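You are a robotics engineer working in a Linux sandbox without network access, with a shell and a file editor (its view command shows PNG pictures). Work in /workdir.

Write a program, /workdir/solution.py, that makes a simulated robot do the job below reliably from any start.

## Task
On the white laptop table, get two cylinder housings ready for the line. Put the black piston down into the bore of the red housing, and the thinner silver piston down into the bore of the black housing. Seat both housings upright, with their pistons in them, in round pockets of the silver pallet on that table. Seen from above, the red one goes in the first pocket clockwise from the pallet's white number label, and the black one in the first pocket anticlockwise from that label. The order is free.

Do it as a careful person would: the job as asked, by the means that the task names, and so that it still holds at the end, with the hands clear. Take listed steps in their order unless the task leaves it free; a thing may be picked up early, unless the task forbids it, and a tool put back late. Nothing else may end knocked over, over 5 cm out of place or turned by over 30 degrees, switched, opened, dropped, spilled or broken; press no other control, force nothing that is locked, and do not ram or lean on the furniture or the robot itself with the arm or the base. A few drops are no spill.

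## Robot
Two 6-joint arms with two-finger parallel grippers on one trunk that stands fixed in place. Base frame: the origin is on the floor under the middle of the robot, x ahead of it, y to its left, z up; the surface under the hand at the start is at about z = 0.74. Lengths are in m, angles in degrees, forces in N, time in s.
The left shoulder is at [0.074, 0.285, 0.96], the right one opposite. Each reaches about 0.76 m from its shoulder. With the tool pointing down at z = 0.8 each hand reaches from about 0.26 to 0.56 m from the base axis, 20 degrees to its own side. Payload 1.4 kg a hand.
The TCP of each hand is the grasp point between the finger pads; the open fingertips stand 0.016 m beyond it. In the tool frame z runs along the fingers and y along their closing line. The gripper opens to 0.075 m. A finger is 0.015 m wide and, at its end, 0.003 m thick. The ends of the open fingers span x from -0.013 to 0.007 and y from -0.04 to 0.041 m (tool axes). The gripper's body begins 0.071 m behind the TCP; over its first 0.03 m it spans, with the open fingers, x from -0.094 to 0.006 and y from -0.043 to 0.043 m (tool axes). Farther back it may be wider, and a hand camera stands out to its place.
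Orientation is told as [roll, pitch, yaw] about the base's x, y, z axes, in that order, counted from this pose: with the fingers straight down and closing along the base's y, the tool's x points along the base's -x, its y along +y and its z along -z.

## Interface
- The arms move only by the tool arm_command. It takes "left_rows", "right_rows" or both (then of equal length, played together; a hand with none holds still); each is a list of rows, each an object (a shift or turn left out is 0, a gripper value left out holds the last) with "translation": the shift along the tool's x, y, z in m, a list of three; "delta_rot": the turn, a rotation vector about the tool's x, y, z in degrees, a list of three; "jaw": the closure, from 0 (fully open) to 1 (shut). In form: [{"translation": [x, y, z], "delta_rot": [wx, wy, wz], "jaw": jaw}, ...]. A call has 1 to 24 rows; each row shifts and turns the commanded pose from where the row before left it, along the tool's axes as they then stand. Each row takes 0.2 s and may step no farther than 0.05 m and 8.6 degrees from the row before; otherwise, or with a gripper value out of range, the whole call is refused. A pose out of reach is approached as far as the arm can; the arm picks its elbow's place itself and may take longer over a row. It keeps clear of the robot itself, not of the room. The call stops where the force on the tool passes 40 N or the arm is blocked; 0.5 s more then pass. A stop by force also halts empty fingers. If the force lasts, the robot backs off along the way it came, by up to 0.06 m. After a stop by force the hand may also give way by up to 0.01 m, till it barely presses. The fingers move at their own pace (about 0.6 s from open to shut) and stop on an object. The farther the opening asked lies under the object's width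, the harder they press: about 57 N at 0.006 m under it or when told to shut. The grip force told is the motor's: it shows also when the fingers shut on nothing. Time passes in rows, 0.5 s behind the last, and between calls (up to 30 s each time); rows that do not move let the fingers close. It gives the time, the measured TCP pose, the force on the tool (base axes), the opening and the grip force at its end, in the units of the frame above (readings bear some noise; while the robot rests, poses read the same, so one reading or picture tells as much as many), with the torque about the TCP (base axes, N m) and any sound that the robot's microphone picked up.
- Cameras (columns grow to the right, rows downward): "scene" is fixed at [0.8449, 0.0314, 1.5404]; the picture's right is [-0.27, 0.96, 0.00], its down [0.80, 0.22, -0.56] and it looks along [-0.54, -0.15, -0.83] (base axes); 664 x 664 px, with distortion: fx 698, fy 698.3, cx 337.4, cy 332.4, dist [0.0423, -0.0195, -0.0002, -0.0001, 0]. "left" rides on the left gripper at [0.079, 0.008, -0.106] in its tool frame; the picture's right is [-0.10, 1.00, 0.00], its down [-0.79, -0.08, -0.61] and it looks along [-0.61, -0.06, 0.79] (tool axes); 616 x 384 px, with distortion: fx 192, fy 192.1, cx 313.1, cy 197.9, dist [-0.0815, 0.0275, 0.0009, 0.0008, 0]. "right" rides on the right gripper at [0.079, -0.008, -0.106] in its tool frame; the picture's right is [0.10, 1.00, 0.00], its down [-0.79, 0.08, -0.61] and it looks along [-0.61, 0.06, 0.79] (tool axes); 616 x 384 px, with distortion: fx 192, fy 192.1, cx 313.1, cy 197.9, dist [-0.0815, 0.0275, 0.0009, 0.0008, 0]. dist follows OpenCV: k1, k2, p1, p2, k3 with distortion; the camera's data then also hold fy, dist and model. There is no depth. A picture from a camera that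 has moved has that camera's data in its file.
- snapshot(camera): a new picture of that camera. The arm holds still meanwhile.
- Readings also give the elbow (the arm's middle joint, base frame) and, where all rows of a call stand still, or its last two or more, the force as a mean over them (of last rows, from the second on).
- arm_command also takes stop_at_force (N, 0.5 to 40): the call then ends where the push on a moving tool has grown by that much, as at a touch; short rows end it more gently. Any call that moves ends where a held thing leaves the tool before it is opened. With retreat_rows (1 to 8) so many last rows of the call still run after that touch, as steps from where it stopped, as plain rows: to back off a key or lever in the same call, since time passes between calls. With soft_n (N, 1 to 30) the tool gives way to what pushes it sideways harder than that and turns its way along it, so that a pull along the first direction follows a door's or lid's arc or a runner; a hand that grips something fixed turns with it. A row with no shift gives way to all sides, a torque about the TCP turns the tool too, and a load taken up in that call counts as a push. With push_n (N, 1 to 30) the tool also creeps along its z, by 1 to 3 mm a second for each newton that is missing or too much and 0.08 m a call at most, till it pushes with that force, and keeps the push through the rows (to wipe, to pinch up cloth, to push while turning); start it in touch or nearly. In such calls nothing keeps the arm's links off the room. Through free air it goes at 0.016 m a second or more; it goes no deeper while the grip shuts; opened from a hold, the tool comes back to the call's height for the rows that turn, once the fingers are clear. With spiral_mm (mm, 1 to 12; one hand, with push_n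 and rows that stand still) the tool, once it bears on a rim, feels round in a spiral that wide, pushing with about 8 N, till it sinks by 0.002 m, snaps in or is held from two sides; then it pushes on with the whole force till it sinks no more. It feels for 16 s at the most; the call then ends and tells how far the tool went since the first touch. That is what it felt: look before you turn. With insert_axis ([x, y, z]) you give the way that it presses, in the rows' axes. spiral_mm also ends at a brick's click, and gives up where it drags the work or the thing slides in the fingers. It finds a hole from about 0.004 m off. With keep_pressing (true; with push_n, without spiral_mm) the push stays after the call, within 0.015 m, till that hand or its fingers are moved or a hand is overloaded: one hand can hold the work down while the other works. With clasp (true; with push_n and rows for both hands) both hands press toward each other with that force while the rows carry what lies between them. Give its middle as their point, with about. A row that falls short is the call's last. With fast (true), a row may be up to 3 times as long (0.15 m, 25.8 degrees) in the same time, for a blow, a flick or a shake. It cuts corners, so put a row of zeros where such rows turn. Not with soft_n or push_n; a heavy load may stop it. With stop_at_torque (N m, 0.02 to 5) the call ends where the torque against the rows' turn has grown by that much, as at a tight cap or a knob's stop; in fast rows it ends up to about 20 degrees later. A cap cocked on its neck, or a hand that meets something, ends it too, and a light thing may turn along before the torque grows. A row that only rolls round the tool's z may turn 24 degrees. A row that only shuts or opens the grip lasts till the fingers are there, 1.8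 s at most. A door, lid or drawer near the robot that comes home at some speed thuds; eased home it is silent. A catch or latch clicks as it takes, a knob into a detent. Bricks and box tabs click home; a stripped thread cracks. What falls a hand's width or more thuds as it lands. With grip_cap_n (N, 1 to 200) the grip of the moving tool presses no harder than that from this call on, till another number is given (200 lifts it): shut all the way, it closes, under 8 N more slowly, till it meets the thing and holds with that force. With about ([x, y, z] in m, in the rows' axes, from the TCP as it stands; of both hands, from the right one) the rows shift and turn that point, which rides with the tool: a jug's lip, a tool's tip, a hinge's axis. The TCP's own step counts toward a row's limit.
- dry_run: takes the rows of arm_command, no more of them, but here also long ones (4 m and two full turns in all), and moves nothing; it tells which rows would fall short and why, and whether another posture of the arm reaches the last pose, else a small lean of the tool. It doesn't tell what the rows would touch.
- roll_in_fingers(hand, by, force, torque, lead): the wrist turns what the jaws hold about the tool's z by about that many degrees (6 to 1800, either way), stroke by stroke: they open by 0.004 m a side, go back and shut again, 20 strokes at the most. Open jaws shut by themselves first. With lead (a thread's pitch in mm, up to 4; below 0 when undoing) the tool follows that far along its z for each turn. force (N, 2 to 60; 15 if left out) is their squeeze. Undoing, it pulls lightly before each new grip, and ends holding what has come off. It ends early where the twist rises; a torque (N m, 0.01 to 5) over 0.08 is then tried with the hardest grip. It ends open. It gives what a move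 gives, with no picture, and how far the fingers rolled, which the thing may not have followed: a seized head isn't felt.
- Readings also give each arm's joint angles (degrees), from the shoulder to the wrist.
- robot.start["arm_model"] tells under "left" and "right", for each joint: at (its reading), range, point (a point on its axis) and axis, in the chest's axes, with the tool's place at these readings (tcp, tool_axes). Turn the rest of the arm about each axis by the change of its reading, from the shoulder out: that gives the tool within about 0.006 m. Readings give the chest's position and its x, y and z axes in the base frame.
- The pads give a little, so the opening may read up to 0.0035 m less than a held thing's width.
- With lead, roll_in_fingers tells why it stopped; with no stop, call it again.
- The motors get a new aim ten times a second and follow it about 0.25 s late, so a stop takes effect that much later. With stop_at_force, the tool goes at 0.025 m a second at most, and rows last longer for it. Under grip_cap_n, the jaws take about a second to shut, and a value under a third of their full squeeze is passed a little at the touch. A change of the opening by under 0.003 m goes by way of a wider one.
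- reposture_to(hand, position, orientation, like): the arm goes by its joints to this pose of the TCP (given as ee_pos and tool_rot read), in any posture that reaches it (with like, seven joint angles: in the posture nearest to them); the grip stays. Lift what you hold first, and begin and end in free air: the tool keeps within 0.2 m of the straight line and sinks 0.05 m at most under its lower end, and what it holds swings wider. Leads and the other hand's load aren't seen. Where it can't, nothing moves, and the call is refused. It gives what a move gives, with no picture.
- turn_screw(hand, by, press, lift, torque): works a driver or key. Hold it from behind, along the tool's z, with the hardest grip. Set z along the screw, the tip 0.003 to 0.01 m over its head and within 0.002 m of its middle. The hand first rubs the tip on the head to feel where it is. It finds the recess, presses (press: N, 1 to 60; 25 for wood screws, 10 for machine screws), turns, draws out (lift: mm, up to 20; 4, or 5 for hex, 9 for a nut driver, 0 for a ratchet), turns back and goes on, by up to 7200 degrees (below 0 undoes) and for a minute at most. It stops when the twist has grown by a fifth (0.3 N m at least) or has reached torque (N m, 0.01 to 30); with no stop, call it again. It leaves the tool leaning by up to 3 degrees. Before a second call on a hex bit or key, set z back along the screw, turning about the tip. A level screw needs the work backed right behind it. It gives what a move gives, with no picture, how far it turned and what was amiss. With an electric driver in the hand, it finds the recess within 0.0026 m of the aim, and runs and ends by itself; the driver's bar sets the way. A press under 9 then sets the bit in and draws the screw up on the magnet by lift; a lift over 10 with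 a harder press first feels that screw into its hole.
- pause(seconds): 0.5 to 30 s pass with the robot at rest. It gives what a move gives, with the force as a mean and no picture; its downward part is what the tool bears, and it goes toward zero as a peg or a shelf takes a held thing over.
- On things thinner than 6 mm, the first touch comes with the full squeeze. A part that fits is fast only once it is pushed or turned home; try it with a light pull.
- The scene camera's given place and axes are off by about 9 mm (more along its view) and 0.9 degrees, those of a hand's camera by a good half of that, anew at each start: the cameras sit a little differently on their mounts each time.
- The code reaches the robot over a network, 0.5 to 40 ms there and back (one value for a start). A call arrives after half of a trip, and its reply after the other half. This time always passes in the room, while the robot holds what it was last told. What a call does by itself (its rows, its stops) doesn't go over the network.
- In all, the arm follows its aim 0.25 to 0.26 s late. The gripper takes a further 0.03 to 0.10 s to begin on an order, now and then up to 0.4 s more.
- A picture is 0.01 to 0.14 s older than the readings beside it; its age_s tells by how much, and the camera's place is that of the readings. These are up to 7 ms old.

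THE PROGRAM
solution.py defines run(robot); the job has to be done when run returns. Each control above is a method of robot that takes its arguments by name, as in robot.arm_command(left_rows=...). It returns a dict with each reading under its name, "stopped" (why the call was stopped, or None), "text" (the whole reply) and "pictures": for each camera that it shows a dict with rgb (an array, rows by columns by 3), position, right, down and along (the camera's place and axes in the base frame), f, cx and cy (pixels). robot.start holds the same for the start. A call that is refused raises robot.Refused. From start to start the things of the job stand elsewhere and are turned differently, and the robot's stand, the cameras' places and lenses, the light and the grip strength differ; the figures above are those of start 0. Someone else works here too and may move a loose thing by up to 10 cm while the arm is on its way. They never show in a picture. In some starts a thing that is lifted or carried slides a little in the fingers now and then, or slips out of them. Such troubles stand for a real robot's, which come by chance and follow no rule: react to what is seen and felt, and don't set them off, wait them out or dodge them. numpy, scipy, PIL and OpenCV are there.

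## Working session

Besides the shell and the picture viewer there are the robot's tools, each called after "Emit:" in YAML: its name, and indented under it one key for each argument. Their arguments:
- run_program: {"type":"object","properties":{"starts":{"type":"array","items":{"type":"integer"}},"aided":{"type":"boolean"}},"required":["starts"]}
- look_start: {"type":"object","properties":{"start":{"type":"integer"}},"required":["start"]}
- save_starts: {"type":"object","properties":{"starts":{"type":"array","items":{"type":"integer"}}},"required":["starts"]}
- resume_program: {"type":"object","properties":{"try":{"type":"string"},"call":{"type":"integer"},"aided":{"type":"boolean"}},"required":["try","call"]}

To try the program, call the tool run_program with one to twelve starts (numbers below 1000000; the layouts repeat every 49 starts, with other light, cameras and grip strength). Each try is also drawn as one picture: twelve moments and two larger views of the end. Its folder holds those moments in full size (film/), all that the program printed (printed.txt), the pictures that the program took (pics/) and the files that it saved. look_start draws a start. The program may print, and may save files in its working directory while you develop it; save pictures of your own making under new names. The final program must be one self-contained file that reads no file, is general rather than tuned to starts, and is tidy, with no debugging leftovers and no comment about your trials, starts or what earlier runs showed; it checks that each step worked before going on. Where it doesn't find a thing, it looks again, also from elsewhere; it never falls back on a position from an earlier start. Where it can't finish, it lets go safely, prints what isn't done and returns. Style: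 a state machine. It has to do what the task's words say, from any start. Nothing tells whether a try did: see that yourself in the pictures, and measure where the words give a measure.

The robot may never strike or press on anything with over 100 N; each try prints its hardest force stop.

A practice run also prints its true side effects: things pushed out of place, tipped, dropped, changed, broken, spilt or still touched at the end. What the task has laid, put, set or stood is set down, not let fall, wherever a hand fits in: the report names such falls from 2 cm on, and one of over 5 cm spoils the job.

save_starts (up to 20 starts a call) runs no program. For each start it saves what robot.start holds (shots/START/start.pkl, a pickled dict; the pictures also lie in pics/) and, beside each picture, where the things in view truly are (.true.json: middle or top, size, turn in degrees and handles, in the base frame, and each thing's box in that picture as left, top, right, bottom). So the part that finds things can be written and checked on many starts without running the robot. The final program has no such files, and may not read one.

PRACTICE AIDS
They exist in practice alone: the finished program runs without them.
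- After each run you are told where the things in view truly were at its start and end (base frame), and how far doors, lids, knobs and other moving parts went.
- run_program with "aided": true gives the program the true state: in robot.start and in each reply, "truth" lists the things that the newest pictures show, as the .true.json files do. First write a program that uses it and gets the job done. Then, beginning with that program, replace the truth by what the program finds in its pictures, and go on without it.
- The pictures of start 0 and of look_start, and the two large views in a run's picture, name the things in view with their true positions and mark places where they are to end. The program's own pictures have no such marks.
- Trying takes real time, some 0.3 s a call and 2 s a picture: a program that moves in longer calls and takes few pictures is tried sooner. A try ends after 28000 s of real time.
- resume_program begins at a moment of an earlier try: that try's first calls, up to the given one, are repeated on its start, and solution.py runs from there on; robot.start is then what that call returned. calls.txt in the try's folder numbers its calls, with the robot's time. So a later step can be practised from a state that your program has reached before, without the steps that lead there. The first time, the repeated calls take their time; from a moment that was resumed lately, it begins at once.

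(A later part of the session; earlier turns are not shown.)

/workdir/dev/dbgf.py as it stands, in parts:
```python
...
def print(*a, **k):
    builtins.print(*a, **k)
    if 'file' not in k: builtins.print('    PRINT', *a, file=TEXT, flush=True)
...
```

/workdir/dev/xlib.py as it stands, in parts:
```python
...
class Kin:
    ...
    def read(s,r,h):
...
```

Emit:
run_program:
  starts: [348,349,350,351,352,353,354,355,356,357,358,359]

```text
start 348: the program ran to its end; ended at 501 s after 232 calls; force stops 0; side effects: none; picture: runs/063_start348/film.png
truly, at the start (base frame, m): large piston middle [0.684, -0.165, 0.752], turned -119.0 degrees; housing red top [0.556, -0.327, 0.743], turned -42.0 degrees; small piston middle [0.484, -0.46, 0.752], turned 76.0 degrees; housing black top [0.487, -0.14, 0.753], turned 62.0 degrees; large-bore housing middle [0.556, -0.327, 0.752], turned -52.0 degrees; fourth pocket of pallet 04 top [0.293, -0.052, 0.777], turned -136.0 degrees; small-bore housing middle [0.485, -0.141, 0.762], turned 153.0 degrees; second pocket of pallet 04 top [0.37, -0.131, 0.777], turned -136.0 degrees; carrier pallet middle [0.356, -0.068, 0.76], turned -136.0 degrees; network plug middle [0.379, -0.285, 0.754], turned -137.0 degrees; laptop middle [0.263, -0.448, 0.752], turned -137.0 degrees; laptop lid middle [0.394, -0.588, 0.869], turned to 125.2 degrees (shut 0.0, open 135.0); large-bore housing middle [0.552, -0.41, 0.752], turned 135.0 degrees; network lead middle [0.549, -0.12, 0.746]
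truly, at the end (base frame, m): large piston middle [0.293, -0.052, 0.792], turned -66.0 degrees; housing red top [0.293, -0.052, 0.78], turned -18.0 degrees; small piston middle [0.37, -0.131, 0.792], turned 50.0 degrees; housing black top [0.37, -0.131, 0.78], turned 47.0 degrees; large-bore housing middle [0.293, -0.052, 0.789], turned -28.0 degrees; fourth pocket of pallet 04 top [0.293, -0.052, 0.777], turned -136.0 degrees; small-bore housing middle [0.37, -0.131, 0.789], turned 141.0 degrees; second pocket of pallet 04 top [0.371, -0.131, 0.777], turned -136.0 degrees; laptop lid middle [0.397, -0.592, 0.865], turned to 128.3 degrees (shut 0.0, open 135.0); laptop middle [0.263, -0.448, 0.752], turned -137.0 degrees; network plug tab middle [0.379, -0.285, 0.765], turned to -0.0 degrees (shut 0.0, open 18.0); network plug middle [0.379, -0.285, 0.754], turned -137.0 degrees
truly, parts that move: laptop lid turns from 0 (shut) to 135 (open) degrees: 125.2 at the start, 79.6 to 128.3 on the way, 128.3 at the end; network plug tab turns from 0 (shut) to 18 (open) degrees: -0 at the start, -0 to -0 on the way, -0 at the end; air pressure knob turns from 0 (shut) to 240 (open) degrees: 180 at the start, 180 to 180 on the way, 180 at the end
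Done: both housings are in their pockets, each with its piston.

start 349: the program ran to its end; ended at 297 s after 182 calls; force stops 0; side effects: none; picture: runs/063_start349/film.png
truly, at the start (base frame, m): large piston middle [0.668, -0.173, 0.752], turned -17.0 degrees; housing red top [0.477, -0.277, 0.743], turned -56.0 degrees; small piston middle [0.434, -0.378, 0.752], turned -90.0 degrees; housing black top [0.399, -0.31, 0.743], turned -76.0 degrees; large-bore housing middle [0.477, -0.277, 0.752], turned -66.0 degrees; fourth pocket of pallet 04 top [0.471, -0.009, 0.777], turned 28.0 degrees; small-bore housing middle [0.399, -0.31, 0.752], turned 18.0 degrees; second pocket of pallet 04 top [0.419, 0.089, 0.777], turned 28.0 degrees; carrier pallet middle [0.415, 0.025, 0.76], turned 28.0 degrees; network plug tab middle [0.308, -0.285, 0.765], turned to -0.0 degrees (shut 0.0, open 18.0); network plug middle [0.309, -0.285, 0.754], turned -137.0 degrees; laptop middle [0.192, -0.448, 0.752], turned -137.0 degrees; network lead middle [0.479, -0.116, 0.745]; laptop lid middle [0.323, -0.588, 0.869], turned to 125.1 degrees (shut 0.0, open 135.0); large-bore housing middle [0.481, -0.41, 0.752], turned 135.0 degrees
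truly, at the end (base frame, m): large piston middle [0.471, -0.009, 0.792], turned 21.0 degrees; housing red top [0.47, -0.009, 0.78], turned -35.0 degrees; small piston middle [0.418, 0.09, 0.792], turned -28.0 degrees; housing black top [0.418, 0.09, 0.78], turned -29.0 degrees; large-bore housing middle [0.47, -0.009, 0.789], turned -45.0 degrees; fourth pocket of pallet 04 top [0.471, -0.009, 0.777], turned 28.0 degrees; small-bore housing middle [0.418, 0.09, 0.789], turned 65.0 degrees; second pocket of pallet 04 top [0.419, 0.089, 0.777], turned 28.0 degrees; laptop lid middle [0.323, -0.588, 0.869], turned to 125.1 degrees (shut 0.0, open 135.0); laptop middle [0.192, -0.448, 0.752], turned -137.0 degrees; network plug tab middle [0.308, -0.285, 0.765], turned to -0.0 degrees (shut 0.0, open 18.0); network plug middle [0.309, -0.285, 0.754], turned -137.0 degrees; large-bore housing middle [0.481, -0.41, 0.752], turned 135.0 degrees
truly, parts that move: network plug tab turns from 0 (shut) to 18 (open) degrees: -0 at the start, -0 to -0 on the way, -0 at the end; laptop lid turns from 0 (shut) to 135 (open) degrees: 125.1 at the start, 125.1 to 125.1 on the way, 125.1 at the end; air pressure knob turns from 0 (shut) to 240 (open) degrees: 180 at the start, 180 to 180 on the way, 180 at the end
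Done: both housings are in their pockets, each with its piston.

start 350: the program ran to its end; ended at 305 s after 178 calls; force stops 0; side effects: none; picture: runs/063_start350/film.png
truly, at the start (base frame, m): large piston middle [0.643, -0.154, 0.752], turned -27.0 degrees; housing red top [0.706, -0.18, 0.743], turned -29.0 degrees; small piston middle [0.511, -0.275, 0.752], turned 59.0 degrees; housing black top [0.57, -0.255, 0.743], turned -171.0 degrees; large-bore housing middle [0.706, -0.18, 0.752], turned -39.0 degrees; fourth pocket of pallet 04 top [0.486, 0.01, 0.777], turned -5.0 degrees; small-bore housing middle [0.57, -0.255, 0.752], turned -77.0 degrees; second pocket of pallet 04 top [0.497, 0.12, 0.777], turned -5.0 degrees; network plug tab middle [0.379, -0.215, 0.765], turned to -0.0 degrees (shut 0.0, open 18.0); network plug middle [0.379, -0.214, 0.754], turned -137.0 degrees; carrier pallet middle [0.457, 0.069, 0.76], turned -5.0 degrees; laptop middle [0.263, -0.378, 0.752], turned -137.0 degrees; laptop lid middle [0.394, -0.518, 0.869], turned to 125.1 degrees (shut 0.0, open 135.0); large-bore housing middle [0.552, -0.339, 0.752], turned 135.0 degrees; network lead middle [0.549, -0.046, 0.745]
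truly, at the end (base frame, m): large piston middle [0.486, 0.011, 0.792], turned -1.0 degrees; housing red top [0.487, 0.011, 0.78], turned 24.0 degrees; small piston middle [0.498, 0.121, 0.792], turned 155.0 degrees; housing black top [0.498, 0.121, 0.78], turned -103.0 degrees; large-bore housing middle [0.487, 0.011, 0.789], turned 14.0 degrees; fourth pocket of pallet 04 top [0.488, 0.012, 0.777], turned -6.0 degrees; small-bore housing middle [0.498, 0.121, 0.789], turned -9.0 degrees; second pocket of pallet 04 top [0.499, 0.122, 0.777], turned -6.0 degrees; laptop lid middle [0.394, -0.518, 0.869], turned to 125.1 degrees (shut 0.0, open 135.0); laptop middle [0.263, -0.378, 0.752], turned -137.0 degrees; network plug tab middle [0.379, -0.215, 0.765], turned to -0.0 degrees (shut 0.0, open 18.0); network plug middle [0.379, -0.214, 0.754], turned -137.0 degrees
truly, parts that move: network plug tab turns from 0 (shut) to 18 (open) degrees: -0 at the start, -0 to -0 on the way, -0 at the end; laptop lid turns from 0 (shut) to 135 (open) degrees: 125.1 at the start, 125.1 to 125.1 on the way, 125.1 at the end; air pressure knob turns from 0 (shut) to 240 (open) degrees: 180 at the start, 180 to 180 on the way, 180 at the end
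Done: both housings are in their pockets, each with its piston.

start 351: the program ran to its end; ended at 257 s after 148 calls; force stops 0; side effects: none; picture: runs/063_start351/film.png
truly, at the start (base frame, m): large piston middle [0.714, -0.096, 0.752], turned -177.0 degrees; housing red top [0.58, -0.279, 0.743], turned -59.0 degrees; small piston middle [0.524, -0.438, 0.752], turned 98.0 degrees; housing black top [0.444, -0.175, 0.743], turned -90.0 degrees; large-bore housing middle [0.58, -0.279, 0.752], turned -69.0 degrees; fourth pocket of pallet 04 top [0.426, -0.037, 0.777], turned 12.0 degrees; small-bore housing middle [0.444, -0.175, 0.752], turned 4.0 degrees; second pocket of pallet 04 top [0.402, 0.072, 0.777], turned 12.0 degrees; network plug tab middle [0.344, -0.25, 0.765], turned to -0.0 degrees (shut 0.0, open 18.0); network plug middle [0.344, -0.25, 0.754], turned -137.0 degrees; carrier pallet middle [0.381, 0.011, 0.76], turned 12.0 degrees; laptop middle [0.228, -0.413, 0.752], turned -137.0 degrees; laptop lid middle [0.358, -0.553, 0.869], turned to 125.1 degrees (shut 0.0, open 135.0); large-bore housing middle [0.516, -0.375, 0.752], turned 135.0 degrees; network lead middle [0.514, -0.081, 0.745]; charging lead middle [0.369, -0.654, 0.745]
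truly, at the end (base frame, m): large piston middle [0.425, -0.038, 0.792], turned -154.0 degrees; housing red top [0.425, -0.037, 0.78], turned -24.0 degrees; small piston middle [0.402, 0.071, 0.792], turned -149.0 degrees; housing black top [0.402, 0.071, 0.78], turned -26.0 degrees; large-bore housing middle [0.425, -0.037, 0.789], turned -34.0 degrees; fourth pocket of pallet 04 top [0.426, -0.037, 0.777], turned 12.0 degrees; small-bore housing middle [0.402, 0.071, 0.789], turned 68.0 degrees; second pocket of pallet 04 top [0.402, 0.072, 0.777], turned 12.0 degrees; laptop lid middle [0.358, -0.553, 0.869], turned to 125.1 degrees (shut 0.0, open 135.0); laptop middle [0.228, -0.413, 0.752], turned -137.0 degrees; network plug tab middle [0.344, -0.25, 0.765], turned to -0.0 degrees (shut 0.0, open 18.0); network plug middle [0.344, -0.25, 0.754], turned -137.0 degrees; large-bore housing middle [0.516, -0.375, 0.752], turned 135.0 degrees
truly, parts that move: network plug tab turns from 0 (shut) to 18 (open) degrees: -0 at the start, -0 to -0 on the way, -0 at the end; laptop lid turns from 0 (shut) to 135 (open) degrees: 125.1 at the start, 125.1 to 125.1 on the way, 125.1 at the end; air pressure knob turns from 0 (shut) to 240 (open) degrees: 180 at the start, 180 to 180 on the way, 180 at the end
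Done: both housings are in their pockets, each with its piston.

start 352: the program ran to its end; ended at 267 s after 150 calls; force stops 0; side effects: none; picture: runs/063_start352/film.png
truly, at the start (base frame, m): large piston middle [0.61, -0.204, 0.752], turned 57.0 degrees; housing red top [0.588, -0.293, 0.743], turned 112.0 degrees; small piston middle [0.51, -0.245, 0.752], turned -127.0 degrees; housing black top [0.357, -0.058, 0.743], turned -12.0 degrees; large-bore housing middle [0.588, -0.293, 0.752], turned 102.0 degrees; fourth pocket of pallet 04 top [0.293, 0.047, 0.777], turned 138.0 degrees; small-bore housing middle [0.357, -0.058, 0.752], turned 82.0 degrees; second pocket of pallet 04 top [0.219, -0.035, 0.777], turned 138.0 degrees; carrier pallet middle [0.281, -0.018, 0.76], turned 138.0 degrees; network plug tab middle [0.344, -0.25, 0.765], turned to -0.0 degrees (shut 0.0, open 18.0); network plug middle [0.344, -0.25, 0.754], turned -137.0 degrees; laptop middle [0.228, -0.413, 0.752], turned -137.0 degrees; laptop lid middle [0.358, -0.553, 0.869], turned to 125.1 degrees (shut 0.0, open 135.0); large-bore housing middle [0.516, -0.375, 0.752], turned 135.0 degrees; network lead middle [0.514, -0.081, 0.745]
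truly, at the end (base frame, m): large piston middle [0.293, 0.047, 0.792], turned 101.0 degrees; housing red top [0.292, 0.047, 0.78], turned 166.0 degrees; small piston middle [0.218, -0.035, 0.792], turned -133.0 degrees; housing black top [0.218, -0.035, 0.78], turned 20.0 degrees; large-bore housing middle [0.292, 0.047, 0.789], turned 156.0 degrees; fourth pocket of pallet 04 top [0.293, 0.047, 0.777], turned 138.0 degrees; small-bore housing middle [0.218, -0.035, 0.789], turned 114.0 degrees; second pocket of pallet 04 top [0.219, -0.035, 0.777], turned 138.0 degrees; laptop lid middle [0.358, -0.553, 0.869], turned to 125.1 degrees (shut 0.0, open 135.0); laptop middle [0.228, -0.413, 0.752], turned -137.0 degrees; network plug tab middle [0.344, -0.25, 0.765], turned to -0.0 degrees (shut 0.0, open 18.0); network plug middle [0.344, -0.25, 0.754], turned -137.0 degrees
truly, parts that move: network plug tab turns from 0 (shut) to 18 (open) degrees: -0 at the start, -0 to -0 on the way, -0 at the end; laptop lid turns from 0 (shut) to 135 (open) degrees: 125.1 at the start, 125.1 to 125.1 on the way, 125.1 at the end; air pressure knob turns from 0 (shut) to 240 (open) degrees: 180 at the start, 180 to 180 on the way, 180 at the end
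Done: both housings are in their pockets, each with its piston.

start 353: the program ran to its end; ended at 265 s after 156 calls; force stops 0; side effects: none; picture: runs/063_start353/film.png
truly, at the start (base frame, m): large piston middle [0.679, -0.218, 0.752], turned 138.0 degrees; housing red top [0.503, -0.272, 0.743], turned 166.0 degrees; small piston middle [0.547, -0.246, 0.752], turned -133.0 degrees; housing black top [0.474, -0.144, 0.743], turned 92.0 degrees; large-bore housing middle [0.503, -0.272, 0.752], turned 156.0 degrees; fourth pocket of pallet 04 top [0.35, 0.072, 0.777], turned -156.0 degrees; small-bore housing middle [0.474, -0.144, 0.752], turned -174.0 degrees; second pocket of pallet 04 top [0.396, -0.029, 0.777], turned -156.0 degrees; network plug tab middle [0.344, -0.25, 0.765], turned to -0.0 degrees (shut 0.0, open 18.0); network plug middle [0.344, -0.25, 0.754], turned -137.0 degrees; carrier pallet middle [0.404, 0.035, 0.76], turned -156.0 degrees; laptop middle [0.228, -0.413, 0.752], turned -137.0 degrees; network lead middle [0.514, -0.081, 0.745]; large-bore housing middle [0.516, -0.375, 0.752], turned 135.0 degrees; laptop lid middle [0.358, -0.553, 0.869], turned to 125.1 degrees (shut 0.0, open 135.0)
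truly, at the end (base frame, m): large piston middle [0.349, 0.071, 0.792], turned 165.0 degrees; housing red top [0.349, 0.071, 0.78], turned -146.0 degrees; small piston middle [0.396, -0.03, 0.792], turned -104.0 degrees; housing black top [0.395, -0.03, 0.78], turned 106.0 degrees; large-bore housing middle [0.349, 0.071, 0.789], turned -156.0 degrees; fourth pocket of pallet 04 top [0.35, 0.072, 0.777], turned -155.0 degrees; small-bore housing middle [0.395, -0.03, 0.789], turned -160.0 degrees; second pocket of pallet 04 top [0.396, -0.029, 0.777], turned -155.0 degrees; laptop lid middle [0.358, -0.553, 0.869], turned to 125.1 degrees (shut 0.0, open 135.0); laptop middle [0.228, -0.413, 0.752], turned -137.0 degrees; network plug tab middle [0.344, -0.25, 0.765], turned to -0.0 degrees (shut 0.0, open 18.0); network plug middle [0.344, -0.25, 0.754], turned -137.0 degrees; large-bore housing middle [0.516, -0.375, 0.752], turned 135.0 degrees
truly, parts that move: network plug tab turns from 0 (shut) to 18 (open) degrees: -0 at the start, -0 to -0 on the way, -0 at the end; laptop lid turns from 0 (shut) to 135 (open) degrees: 125.1 at the start, 125.1 to 125.1 on the way, 125.1 at the end; air pressure knob turns from 0 (shut) to 240 (open) degrees: 180 at the start, 180 to 180 on the way, 180 at the end
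Done: both housings are in their pockets, each with its piston.

start 354: the program ran to its end; ended at 291 s after 175 calls; force stops 0; side effects: none; picture: runs/063_start354/film.png
truly, at the start (base frame, m): large piston middle [0.731, -0.168, 0.752], turned -147.0 degrees; housing red top [0.664, -0.234, 0.743], turned -119.0 degrees; small piston middle [0.52, -0.233, 0.752], turned -57.0 degrees; housing black top [0.53, -0.076, 0.743], turned 1.0 degrees; large-bore housing middle [0.664, -0.234, 0.752], turned -129.0 degrees; fourth pocket of pallet 04 top [0.435, 0.167, 0.777], turned 173.0 degrees; small-bore housing middle [0.53, -0.076, 0.752], turned 95.0 degrees; second pocket of pallet 04 top [0.422, 0.057, 0.777], turned 173.0 degrees; carrier pallet middle [0.462, 0.107, 0.76], turned 173.0 degrees; network plug tab middle [0.379, -0.215, 0.765], turned to -0.0 degrees (shut 0.0, open 18.0); network plug middle [0.379, -0.214, 0.754], turned -137.0 degrees; laptop middle [0.263, -0.378, 0.752], turned -137.0 degrees; laptop lid middle [0.394, -0.518, 0.869], turned to 125.1 degrees (shut 0.0, open 135.0); network lead middle [0.549, -0.046, 0.745]; large-bore housing middle [0.552, -0.339, 0.752], turned 135.0 degrees
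truly, at the end (base frame, m): large piston middle [0.438, 0.171, 0.792], turned -138.0 degrees; housing red top [0.438, 0.171, 0.78], turned -87.0 degrees; small piston middle [0.424, 0.061, 0.792], turned -27.0 degrees; housing black top [0.423, 0.06, 0.78], turned 60.0 degrees; large-bore housing middle [0.438, 0.171, 0.789], turned -97.0 degrees; fourth pocket of pallet 04 top [0.438, 0.171, 0.777], turned 173.0 degrees; small-bore housing middle [0.423, 0.06, 0.789], turned 154.0 degrees; second pocket of pallet 04 top [0.424, 0.061, 0.777], turned 173.0 degrees; laptop lid middle [0.394, -0.518, 0.869], turned to 125.2 degrees (shut 0.0, open 135.0); laptop middle [0.263, -0.378, 0.752], turned -137.0 degrees; network plug tab middle [0.379, -0.215, 0.765], turned to -0.0 degrees (shut 0.0, open 18.0); network plug middle [0.379, -0.214, 0.754], turned -137.0 degrees
truly, parts that move: network plug tab turns from 0 (shut) to 18 (open) degrees: -0 at the start, -0 to -0 on the way, -0 at the end; laptop lid turns from 0 (shut) to 135 (open) degrees: 125.1 at the start, 125.1 to 125.2 on the way, 125.2 at the end; air pressure knob turns from 0 (shut) to 240 (open) degrees: 180 at the start, 180 to 180 on the way, 180 at the end
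lift: stopped in row 6 (right hand): the held thing left the tool; the commanded pose is now the measured one
the black housing has slipped out
Done: both housings are in their pockets, each with its piston.

start 355: the program ran to its end; ended at 269 s after 148 calls; force stops 0; side effects: none; picture: runs/063_start355/film.png
truly, at the start (base frame, m): large piston middle [0.648, -0.264, 0.752], turned 23.0 degrees; housing red top [0.574, -0.338, 0.743], turned 12.0 degrees; small piston middle [0.561, -0.239, 0.752], turned 180.0 degrees; housing black top [0.459, -0.113, 0.76], turned -149.0 degrees; large-bore housing middle [0.574, -0.338, 0.752], turned 2.0 degrees; fourth pocket of pallet 04 top [0.414, 0.03, 0.777], turned 135.0 degrees; small-bore housing middle [0.464, -0.121, 0.76], turned -149.0 degrees; second pocket of pallet 04 top [0.335, -0.048, 0.777], turned 135.0 degrees; network plug tab middle [0.379, -0.285, 0.765], turned to -0.0 degrees (shut 0.0, open 18.0); network plug middle [0.379, -0.285, 0.754], turned -137.0 degrees; carrier pallet middle [0.398, -0.033, 0.76], turned 135.0 degrees; laptop middle [0.263, -0.448, 0.752], turned -137.0 degrees; large-bore housing middle [0.552, -0.41, 0.752], turned 135.0 degrees; laptop lid middle [0.394, -0.588, 0.869], turned to 125.1 degrees (shut 0.0, open 135.0); network lead middle [0.549, -0.116, 0.745]
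truly, at the end (base frame, m): large piston middle [0.42, 0.034, 0.792], turned 60.0 degrees; housing red top [0.42, 0.035, 0.78], turned 57.0 degrees; small piston middle [0.338, -0.04, 0.792], turned -125.0 degrees; housing black top [0.338, -0.04, 0.78], turned -30.0 degrees; large-bore housing middle [0.42, 0.035, 0.789], turned 47.0 degrees; fourth pocket of pallet 04 top [0.42, 0.036, 0.777], turned 132.0 degrees; small-bore housing middle [0.338, -0.04, 0.789], turned 64.0 degrees; second pocket of pallet 04 top [0.338, -0.039, 0.777], turned 132.0 degrees; laptop lid middle [0.394, -0.588, 0.869], turned to 125.1 degrees (shut 0.0, open 135.0); laptop middle [0.263, -0.448, 0.752], turned -137.0 degrees; network plug tab middle [0.379, -0.285, 0.765], turned to -0.0 degrees (shut 0.0, open 18.0); network plug middle [0.379, -0.285, 0.754], turned -137.0 degrees
truly, parts that move: network plug tab turns from 0 (shut) to 18 (open) degrees: -0 at the start, -0 to -0 on the way, -0 at the end; laptop lid turns from 0 (shut) to 135 (open) degrees: 125.1 at the start, 125.1 to 125.1 on the way, 125.1 at the end; air pressure knob turns from 0 (shut) to 240 (open) degrees: 180 at the start, 180 to 180 on the way, 180 at the end
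Done: both housings are in their pockets, each with its piston.

start 356: the program ran to its end; ended at 283 s after 168 calls; force stops 0; side effects: none; picture: runs/063_start356/film.png
truly, at the start (base frame, m): large piston middle [0.665, -0.219, 0.752], turned 80.0 degrees; housing red top [0.606, -0.366, 0.743], turned 146.0 degrees; small piston middle [0.546, -0.392, 0.752], turned -152.0 degrees; housing black top [0.52, -0.346, 0.743], turned -142.0 degrees; large-bore housing middle [0.606, -0.366, 0.752], turned 136.0 degrees; fourth pocket of pallet 04 top [0.39, -0.13, 0.777], turned -13.0 degrees; small-bore housing middle [0.52, -0.346, 0.752], turned -48.0 degrees; second pocket of pallet 04 top [0.415, -0.022, 0.777], turned -13.0 degrees; carrier pallet middle [0.369, -0.068, 0.76], turned -13.0 degrees; network plug tab middle [0.344, -0.321, 0.765], turned to -0.0 degrees (shut 0.0, open 18.0); network plug middle [0.344, -0.32, 0.754], turned -137.0 degrees; laptop middle [0.228, -0.484, 0.752], turned -137.0 degrees; laptop lid middle [0.358, -0.624, 0.869], turned to 125.1 degrees (shut 0.0, open 135.0); network lead middle [0.514, -0.152, 0.745]; large-bore housing middle [0.516, -0.445, 0.752], turned 135.0 degrees
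truly, at the end (base frame, m): large piston middle [0.389, -0.131, 0.792], turned 102.0 degrees; housing red top [0.389, -0.131, 0.78], turned 177.0 degrees; small piston middle [0.416, -0.021, 0.792], turned -106.0 degrees; housing black top [0.415, -0.021, 0.78], turned -98.0 degrees; large-bore housing middle [0.389, -0.131, 0.789], turned 167.0 degrees; fourth pocket of pallet 04 top [0.39, -0.13, 0.777], turned -13.0 degrees; small-bore housing middle [0.415, -0.021, 0.789], turned -4.0 degrees; second pocket of pallet 04 top [0.415, -0.022, 0.777], turned -13.0 degrees; laptop lid middle [0.358, -0.624, 0.869], turned to 125.1 degrees (shut 0.0, open 135.0); laptop middle [0.228, -0.484, 0.752], turned -137.0 degrees; network plug tab middle [0.344, -0.321, 0.765], turned to -0.0 degrees (shut 0.0, open 18.0); network plug middle [0.344, -0.32, 0.754], turned -137.0 degrees
truly, parts that move: network plug tab turns from 0 (shut) to 18 (open) degrees: -0 at the start, -0 to -0 on the way, -0 at the end; laptop lid turns from 0 (shut) to 135 (open) degrees: 125.1 at the start, 125.1 to 125.1 on the way, 125.1 at the end; air pressure knob turns from 0 (shut) to 240 (open) degrees: 180 at the start, 180 to 180 on the way, 180 at the end
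Done: both housings are in their pockets, each with its piston.

start 357: the program ran to its end; ended at 236 s after 142 calls; force stops 0; side effects: none; picture: runs/063_start357/film.png
truly, at the start (base frame, m): large piston middle [0.656, -0.337, 0.752], turned 42.0 degrees; housing red top [0.699, -0.248, 0.743], turned -151.0 degrees; small piston middle [0.461, -0.345, 0.752], turned 99.0 degrees; housing black top [0.525, -0.177, 0.743], turned -62.0 degrees; large-bore housing middle [0.699, -0.248, 0.752], turned -161.0 degrees; fourth pocket of pallet 04 top [0.385, -0.025, 0.777], turned 142.0 degrees; small-bore housing middle [0.525, -0.177, 0.752], turned 32.0 degrees; second pocket of pallet 04 top [0.316, -0.112, 0.777], turned 142.0 degrees; carrier pallet middle [0.377, -0.09, 0.76], turned 142.0 degrees; network plug tab middle [0.379, -0.285, 0.765], turned to -0.0 degrees (shut 0.0, open 18.0); network plug middle [0.379, -0.285, 0.754], turned -137.0 degrees; laptop middle [0.263, -0.448, 0.752], turned -137.0 degrees; network lead middle [0.549, -0.116, 0.745]; laptop lid middle [0.394, -0.588, 0.869], turned to 125.1 degrees (shut 0.0, open 135.0); large-bore housing middle [0.552, -0.41, 0.752], turned 135.0 degrees
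truly, at the end (base frame, m): large piston middle [0.389, -0.023, 0.792], turned 83.0 degrees; housing red top [0.389, -0.022, 0.78], turned -117.0 degrees; small piston middle [0.319, -0.106, 0.792], turned 155.0 degrees; housing black top [0.319, -0.106, 0.78], turned -40.0 degrees; large-bore housing middle [0.389, -0.022, 0.789], turned -127.0 degrees; fourth pocket of pallet 04 top [0.39, -0.021, 0.777], turned 140.0 degrees; small-bore housing middle [0.319, -0.106, 0.789], turned 54.0 degrees; second pocket of pallet 04 top [0.318, -0.106, 0.777], turned 140.0 degrees; laptop lid middle [0.394, -0.588, 0.869], turned to 125.1 degrees (shut 0.0, open 135.0); laptop middle [0.263, -0.448, 0.752], turned -137.0 degrees; network plug tab middle [0.379, -0.285, 0.765], turned to -0.0 degrees (shut 0.0, open 18.0); network plug middle [0.379, -0.285, 0.754], turned -137.0 degrees
truly, parts that move: network plug tab turns from 0 (shut) to 18 (open) degrees: -0 at the start, -0 to -0 on the way, -0 at the end; laptop lid turns from 0 (shut) to 135 (open) degrees: 125.1 at the start, 125.1 to 125.1 on the way, 125.1 at the end; air pressure knob turns from 0 (shut) to 240 (open) degrees: 180 at the start, 180 to 180 on the way, 180 at the end
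Done: both housings are in their pockets, each with its piston.

start 358: the program ran to its end; ended at 505 s after 265 calls; force stops 0; side effects: none; picture: runs/063_start358/film.png
truly, at the start (base frame, m): large piston middle [0.557, -0.174, 0.752], turned -127.0 degrees; housing red top [0.663, -0.218, 0.743], turned 17.0 degrees; small piston middle [0.597, -0.378, 0.752], turned 112.0 degrees; housing black top [0.377, -0.137, 0.76], turned -53.0 degrees; large-bore housing middle [0.663, -0.218, 0.752], turned 7.0 degrees; fourth pocket of pallet 04 top [0.479, 0.162, 0.777], turned 113.0 degrees; small-bore housing middle [0.385, -0.132, 0.76], turned -53.0 degrees; second pocket of pallet 04 top [0.376, 0.119, 0.777], turned 113.0 degrees; network plug tab middle [0.379, -0.215, 0.765], turned to -0.0 degrees (shut 0.0, open 18.0); network plug middle [0.379, -0.214, 0.754], turned -137.0 degrees; carrier pallet middle [0.44, 0.109, 0.76], turned 113.0 degrees; laptop middle [0.263, -0.378, 0.752], turned -137.0 degrees; laptop lid middle [0.394, -0.518, 0.869], turned to 125.1 degrees (shut 0.0, open 135.0); network lead middle [0.549, -0.046, 0.745]; large-bore housing middle [0.552, -0.339, 0.752], turned 135.0 degrees
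truly, at the end (base frame, m): large piston middle [0.486, 0.164, 0.792], turned -62.0 degrees; housing red top [0.486, 0.165, 0.78], turned 42.0 degrees; small piston middle [0.383, 0.122, 0.792], turned -116.0 degrees; housing black top [0.383, 0.122, 0.78], turned 149.0 degrees; large-bore housing middle [0.486, 0.165, 0.789], turned 32.0 degrees; fourth pocket of pallet 04 top [0.485, 0.165, 0.777], turned 113.0 degrees; small-bore housing middle [0.383, 0.122, 0.789], turned -117.0 degrees; second pocket of pallet 04 top [0.383, 0.121, 0.777], turned 113.0 degrees; laptop lid middle [0.394, -0.518, 0.869], turned to 125.1 degrees (shut 0.0, open 135.0); laptop middle [0.263, -0.378, 0.752], turned -137.0 degrees; network plug tab middle [0.379, -0.215, 0.765], turned to -0.0 degrees (shut 0.0, open 18.0)
truly, parts that move: network plug tab turns from 0 (shut) to 18 (open) degrees: -0 at the start, -0 to -0 on the way, -0 at the end; laptop lid turns from 0 (shut) to 135 (open) degrees: 125.1 at the start, 125.1 to 125.1 on the way, 125.1 at the end; air pressure knob turns from 0 (shut) to 240 (open) degrees: 180 at the start, 180 to 180 on the way, 180 at the end
the red housing is not seated
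Done: both housings are in their pockets, each with its piston.

start 359: the program ran to its end; ended at 264 s after 164 calls; force stops 0; side effects: none; picture: runs/063_start359/film.png
truly, at the start (base frame, m): large piston middle [0.619, -0.306, 0.752], turned -139.0 degrees; housing red top [0.602, -0.226, 0.743], turned -127.0 degrees; small piston middle [0.5, -0.332, 0.752], turned 22.0 degrees; housing black top [0.491, -0.238, 0.743], turned -146.0 degrees; large-bore housing middle [0.602, -0.226, 0.752], turned -137.0 degrees; fourth pocket of pallet 04 top [0.433, -0.056, 0.777], turned 48.0 degrees; small-bore housing middle [0.491, -0.238, 0.752], turned -52.0 degrees; second pocket of pallet 04 top [0.351, 0.018, 0.777], turned 48.0 degrees; carrier pallet middle [0.369, -0.044, 0.76], turned 48.0 degrees; network plug tab middle [0.344, -0.321, 0.765], turned to -0.0 degrees (shut 0.0, open 18.0); network plug middle [0.344, -0.32, 0.754], turned -137.0 degrees; laptop middle [0.228, -0.484, 0.752], turned -137.0 degrees; network lead middle [0.514, -0.152, 0.745]; laptop lid middle [0.358, -0.624, 0.869], turned to 125.1 degrees (shut 0.0, open 135.0); large-bore housing middle [0.516, -0.445, 0.752], turned 135.0 degrees
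truly, at the end (base frame, m): large piston middle [0.434, -0.057, 0.792], turned -109.0 degrees; housing red top [0.434, -0.056, 0.78], turned -95.0 degrees; small piston middle [0.351, 0.018, 0.792], turned 92.0 degrees; housing black top [0.351, 0.019, 0.78], turned -141.0 degrees; large-bore housing middle [0.434, -0.056, 0.789], turned -105.0 degrees; fourth pocket of pallet 04 top [0.434, -0.056, 0.777], turned 48.0 degrees; small-bore housing middle [0.351, 0.019, 0.789], turned -47.0 degrees; second pocket of pallet 04 top [0.351, 0.018, 0.777], turned 48.0 degrees; laptop lid middle [0.358, -0.624, 0.869], turned to 125.1 degrees (shut 0.0, open 135.0); laptop middle [0.228, -0.484, 0.752], turned -137.0 degrees; network plug tab middle [0.344, -0.321, 0.765], turned to -0.0 degrees (shut 0.0, open 18.0); network plug middle [0.344, -0.32, 0.754], turned -137.0 degrees
truly, parts that move: network plug tab turns from 0 (shut) to 18 (open) degrees: -0 at the start, -0 to -0 on the way, -0 at the end; laptop lid turns from 0 (shut) to 135 (open) degrees: 125.1 at the start, 125.1 to 125.1 on the way, 125.1 at the end; air pressure knob turns from 0 (shut) to 240 (open) degrees: 180 at the start, 180 to 180 on the way, 180 at the end
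Done: both housings are in their pockets, each with its piston.
```

```bash
cd /workdir && cmp solution.py dev/bak/solution_clean_063.py && echo SAME; wc -l solution.py; python -c "import ast;ast.parse(open('solution.py').read());print('parses')"; grep -nE "open\(|pickle|imwrite|np\.save|\.save\(|truth|np\.load" solution.py | head -20
```

```text
SAME
2495 solution.py
parses
```

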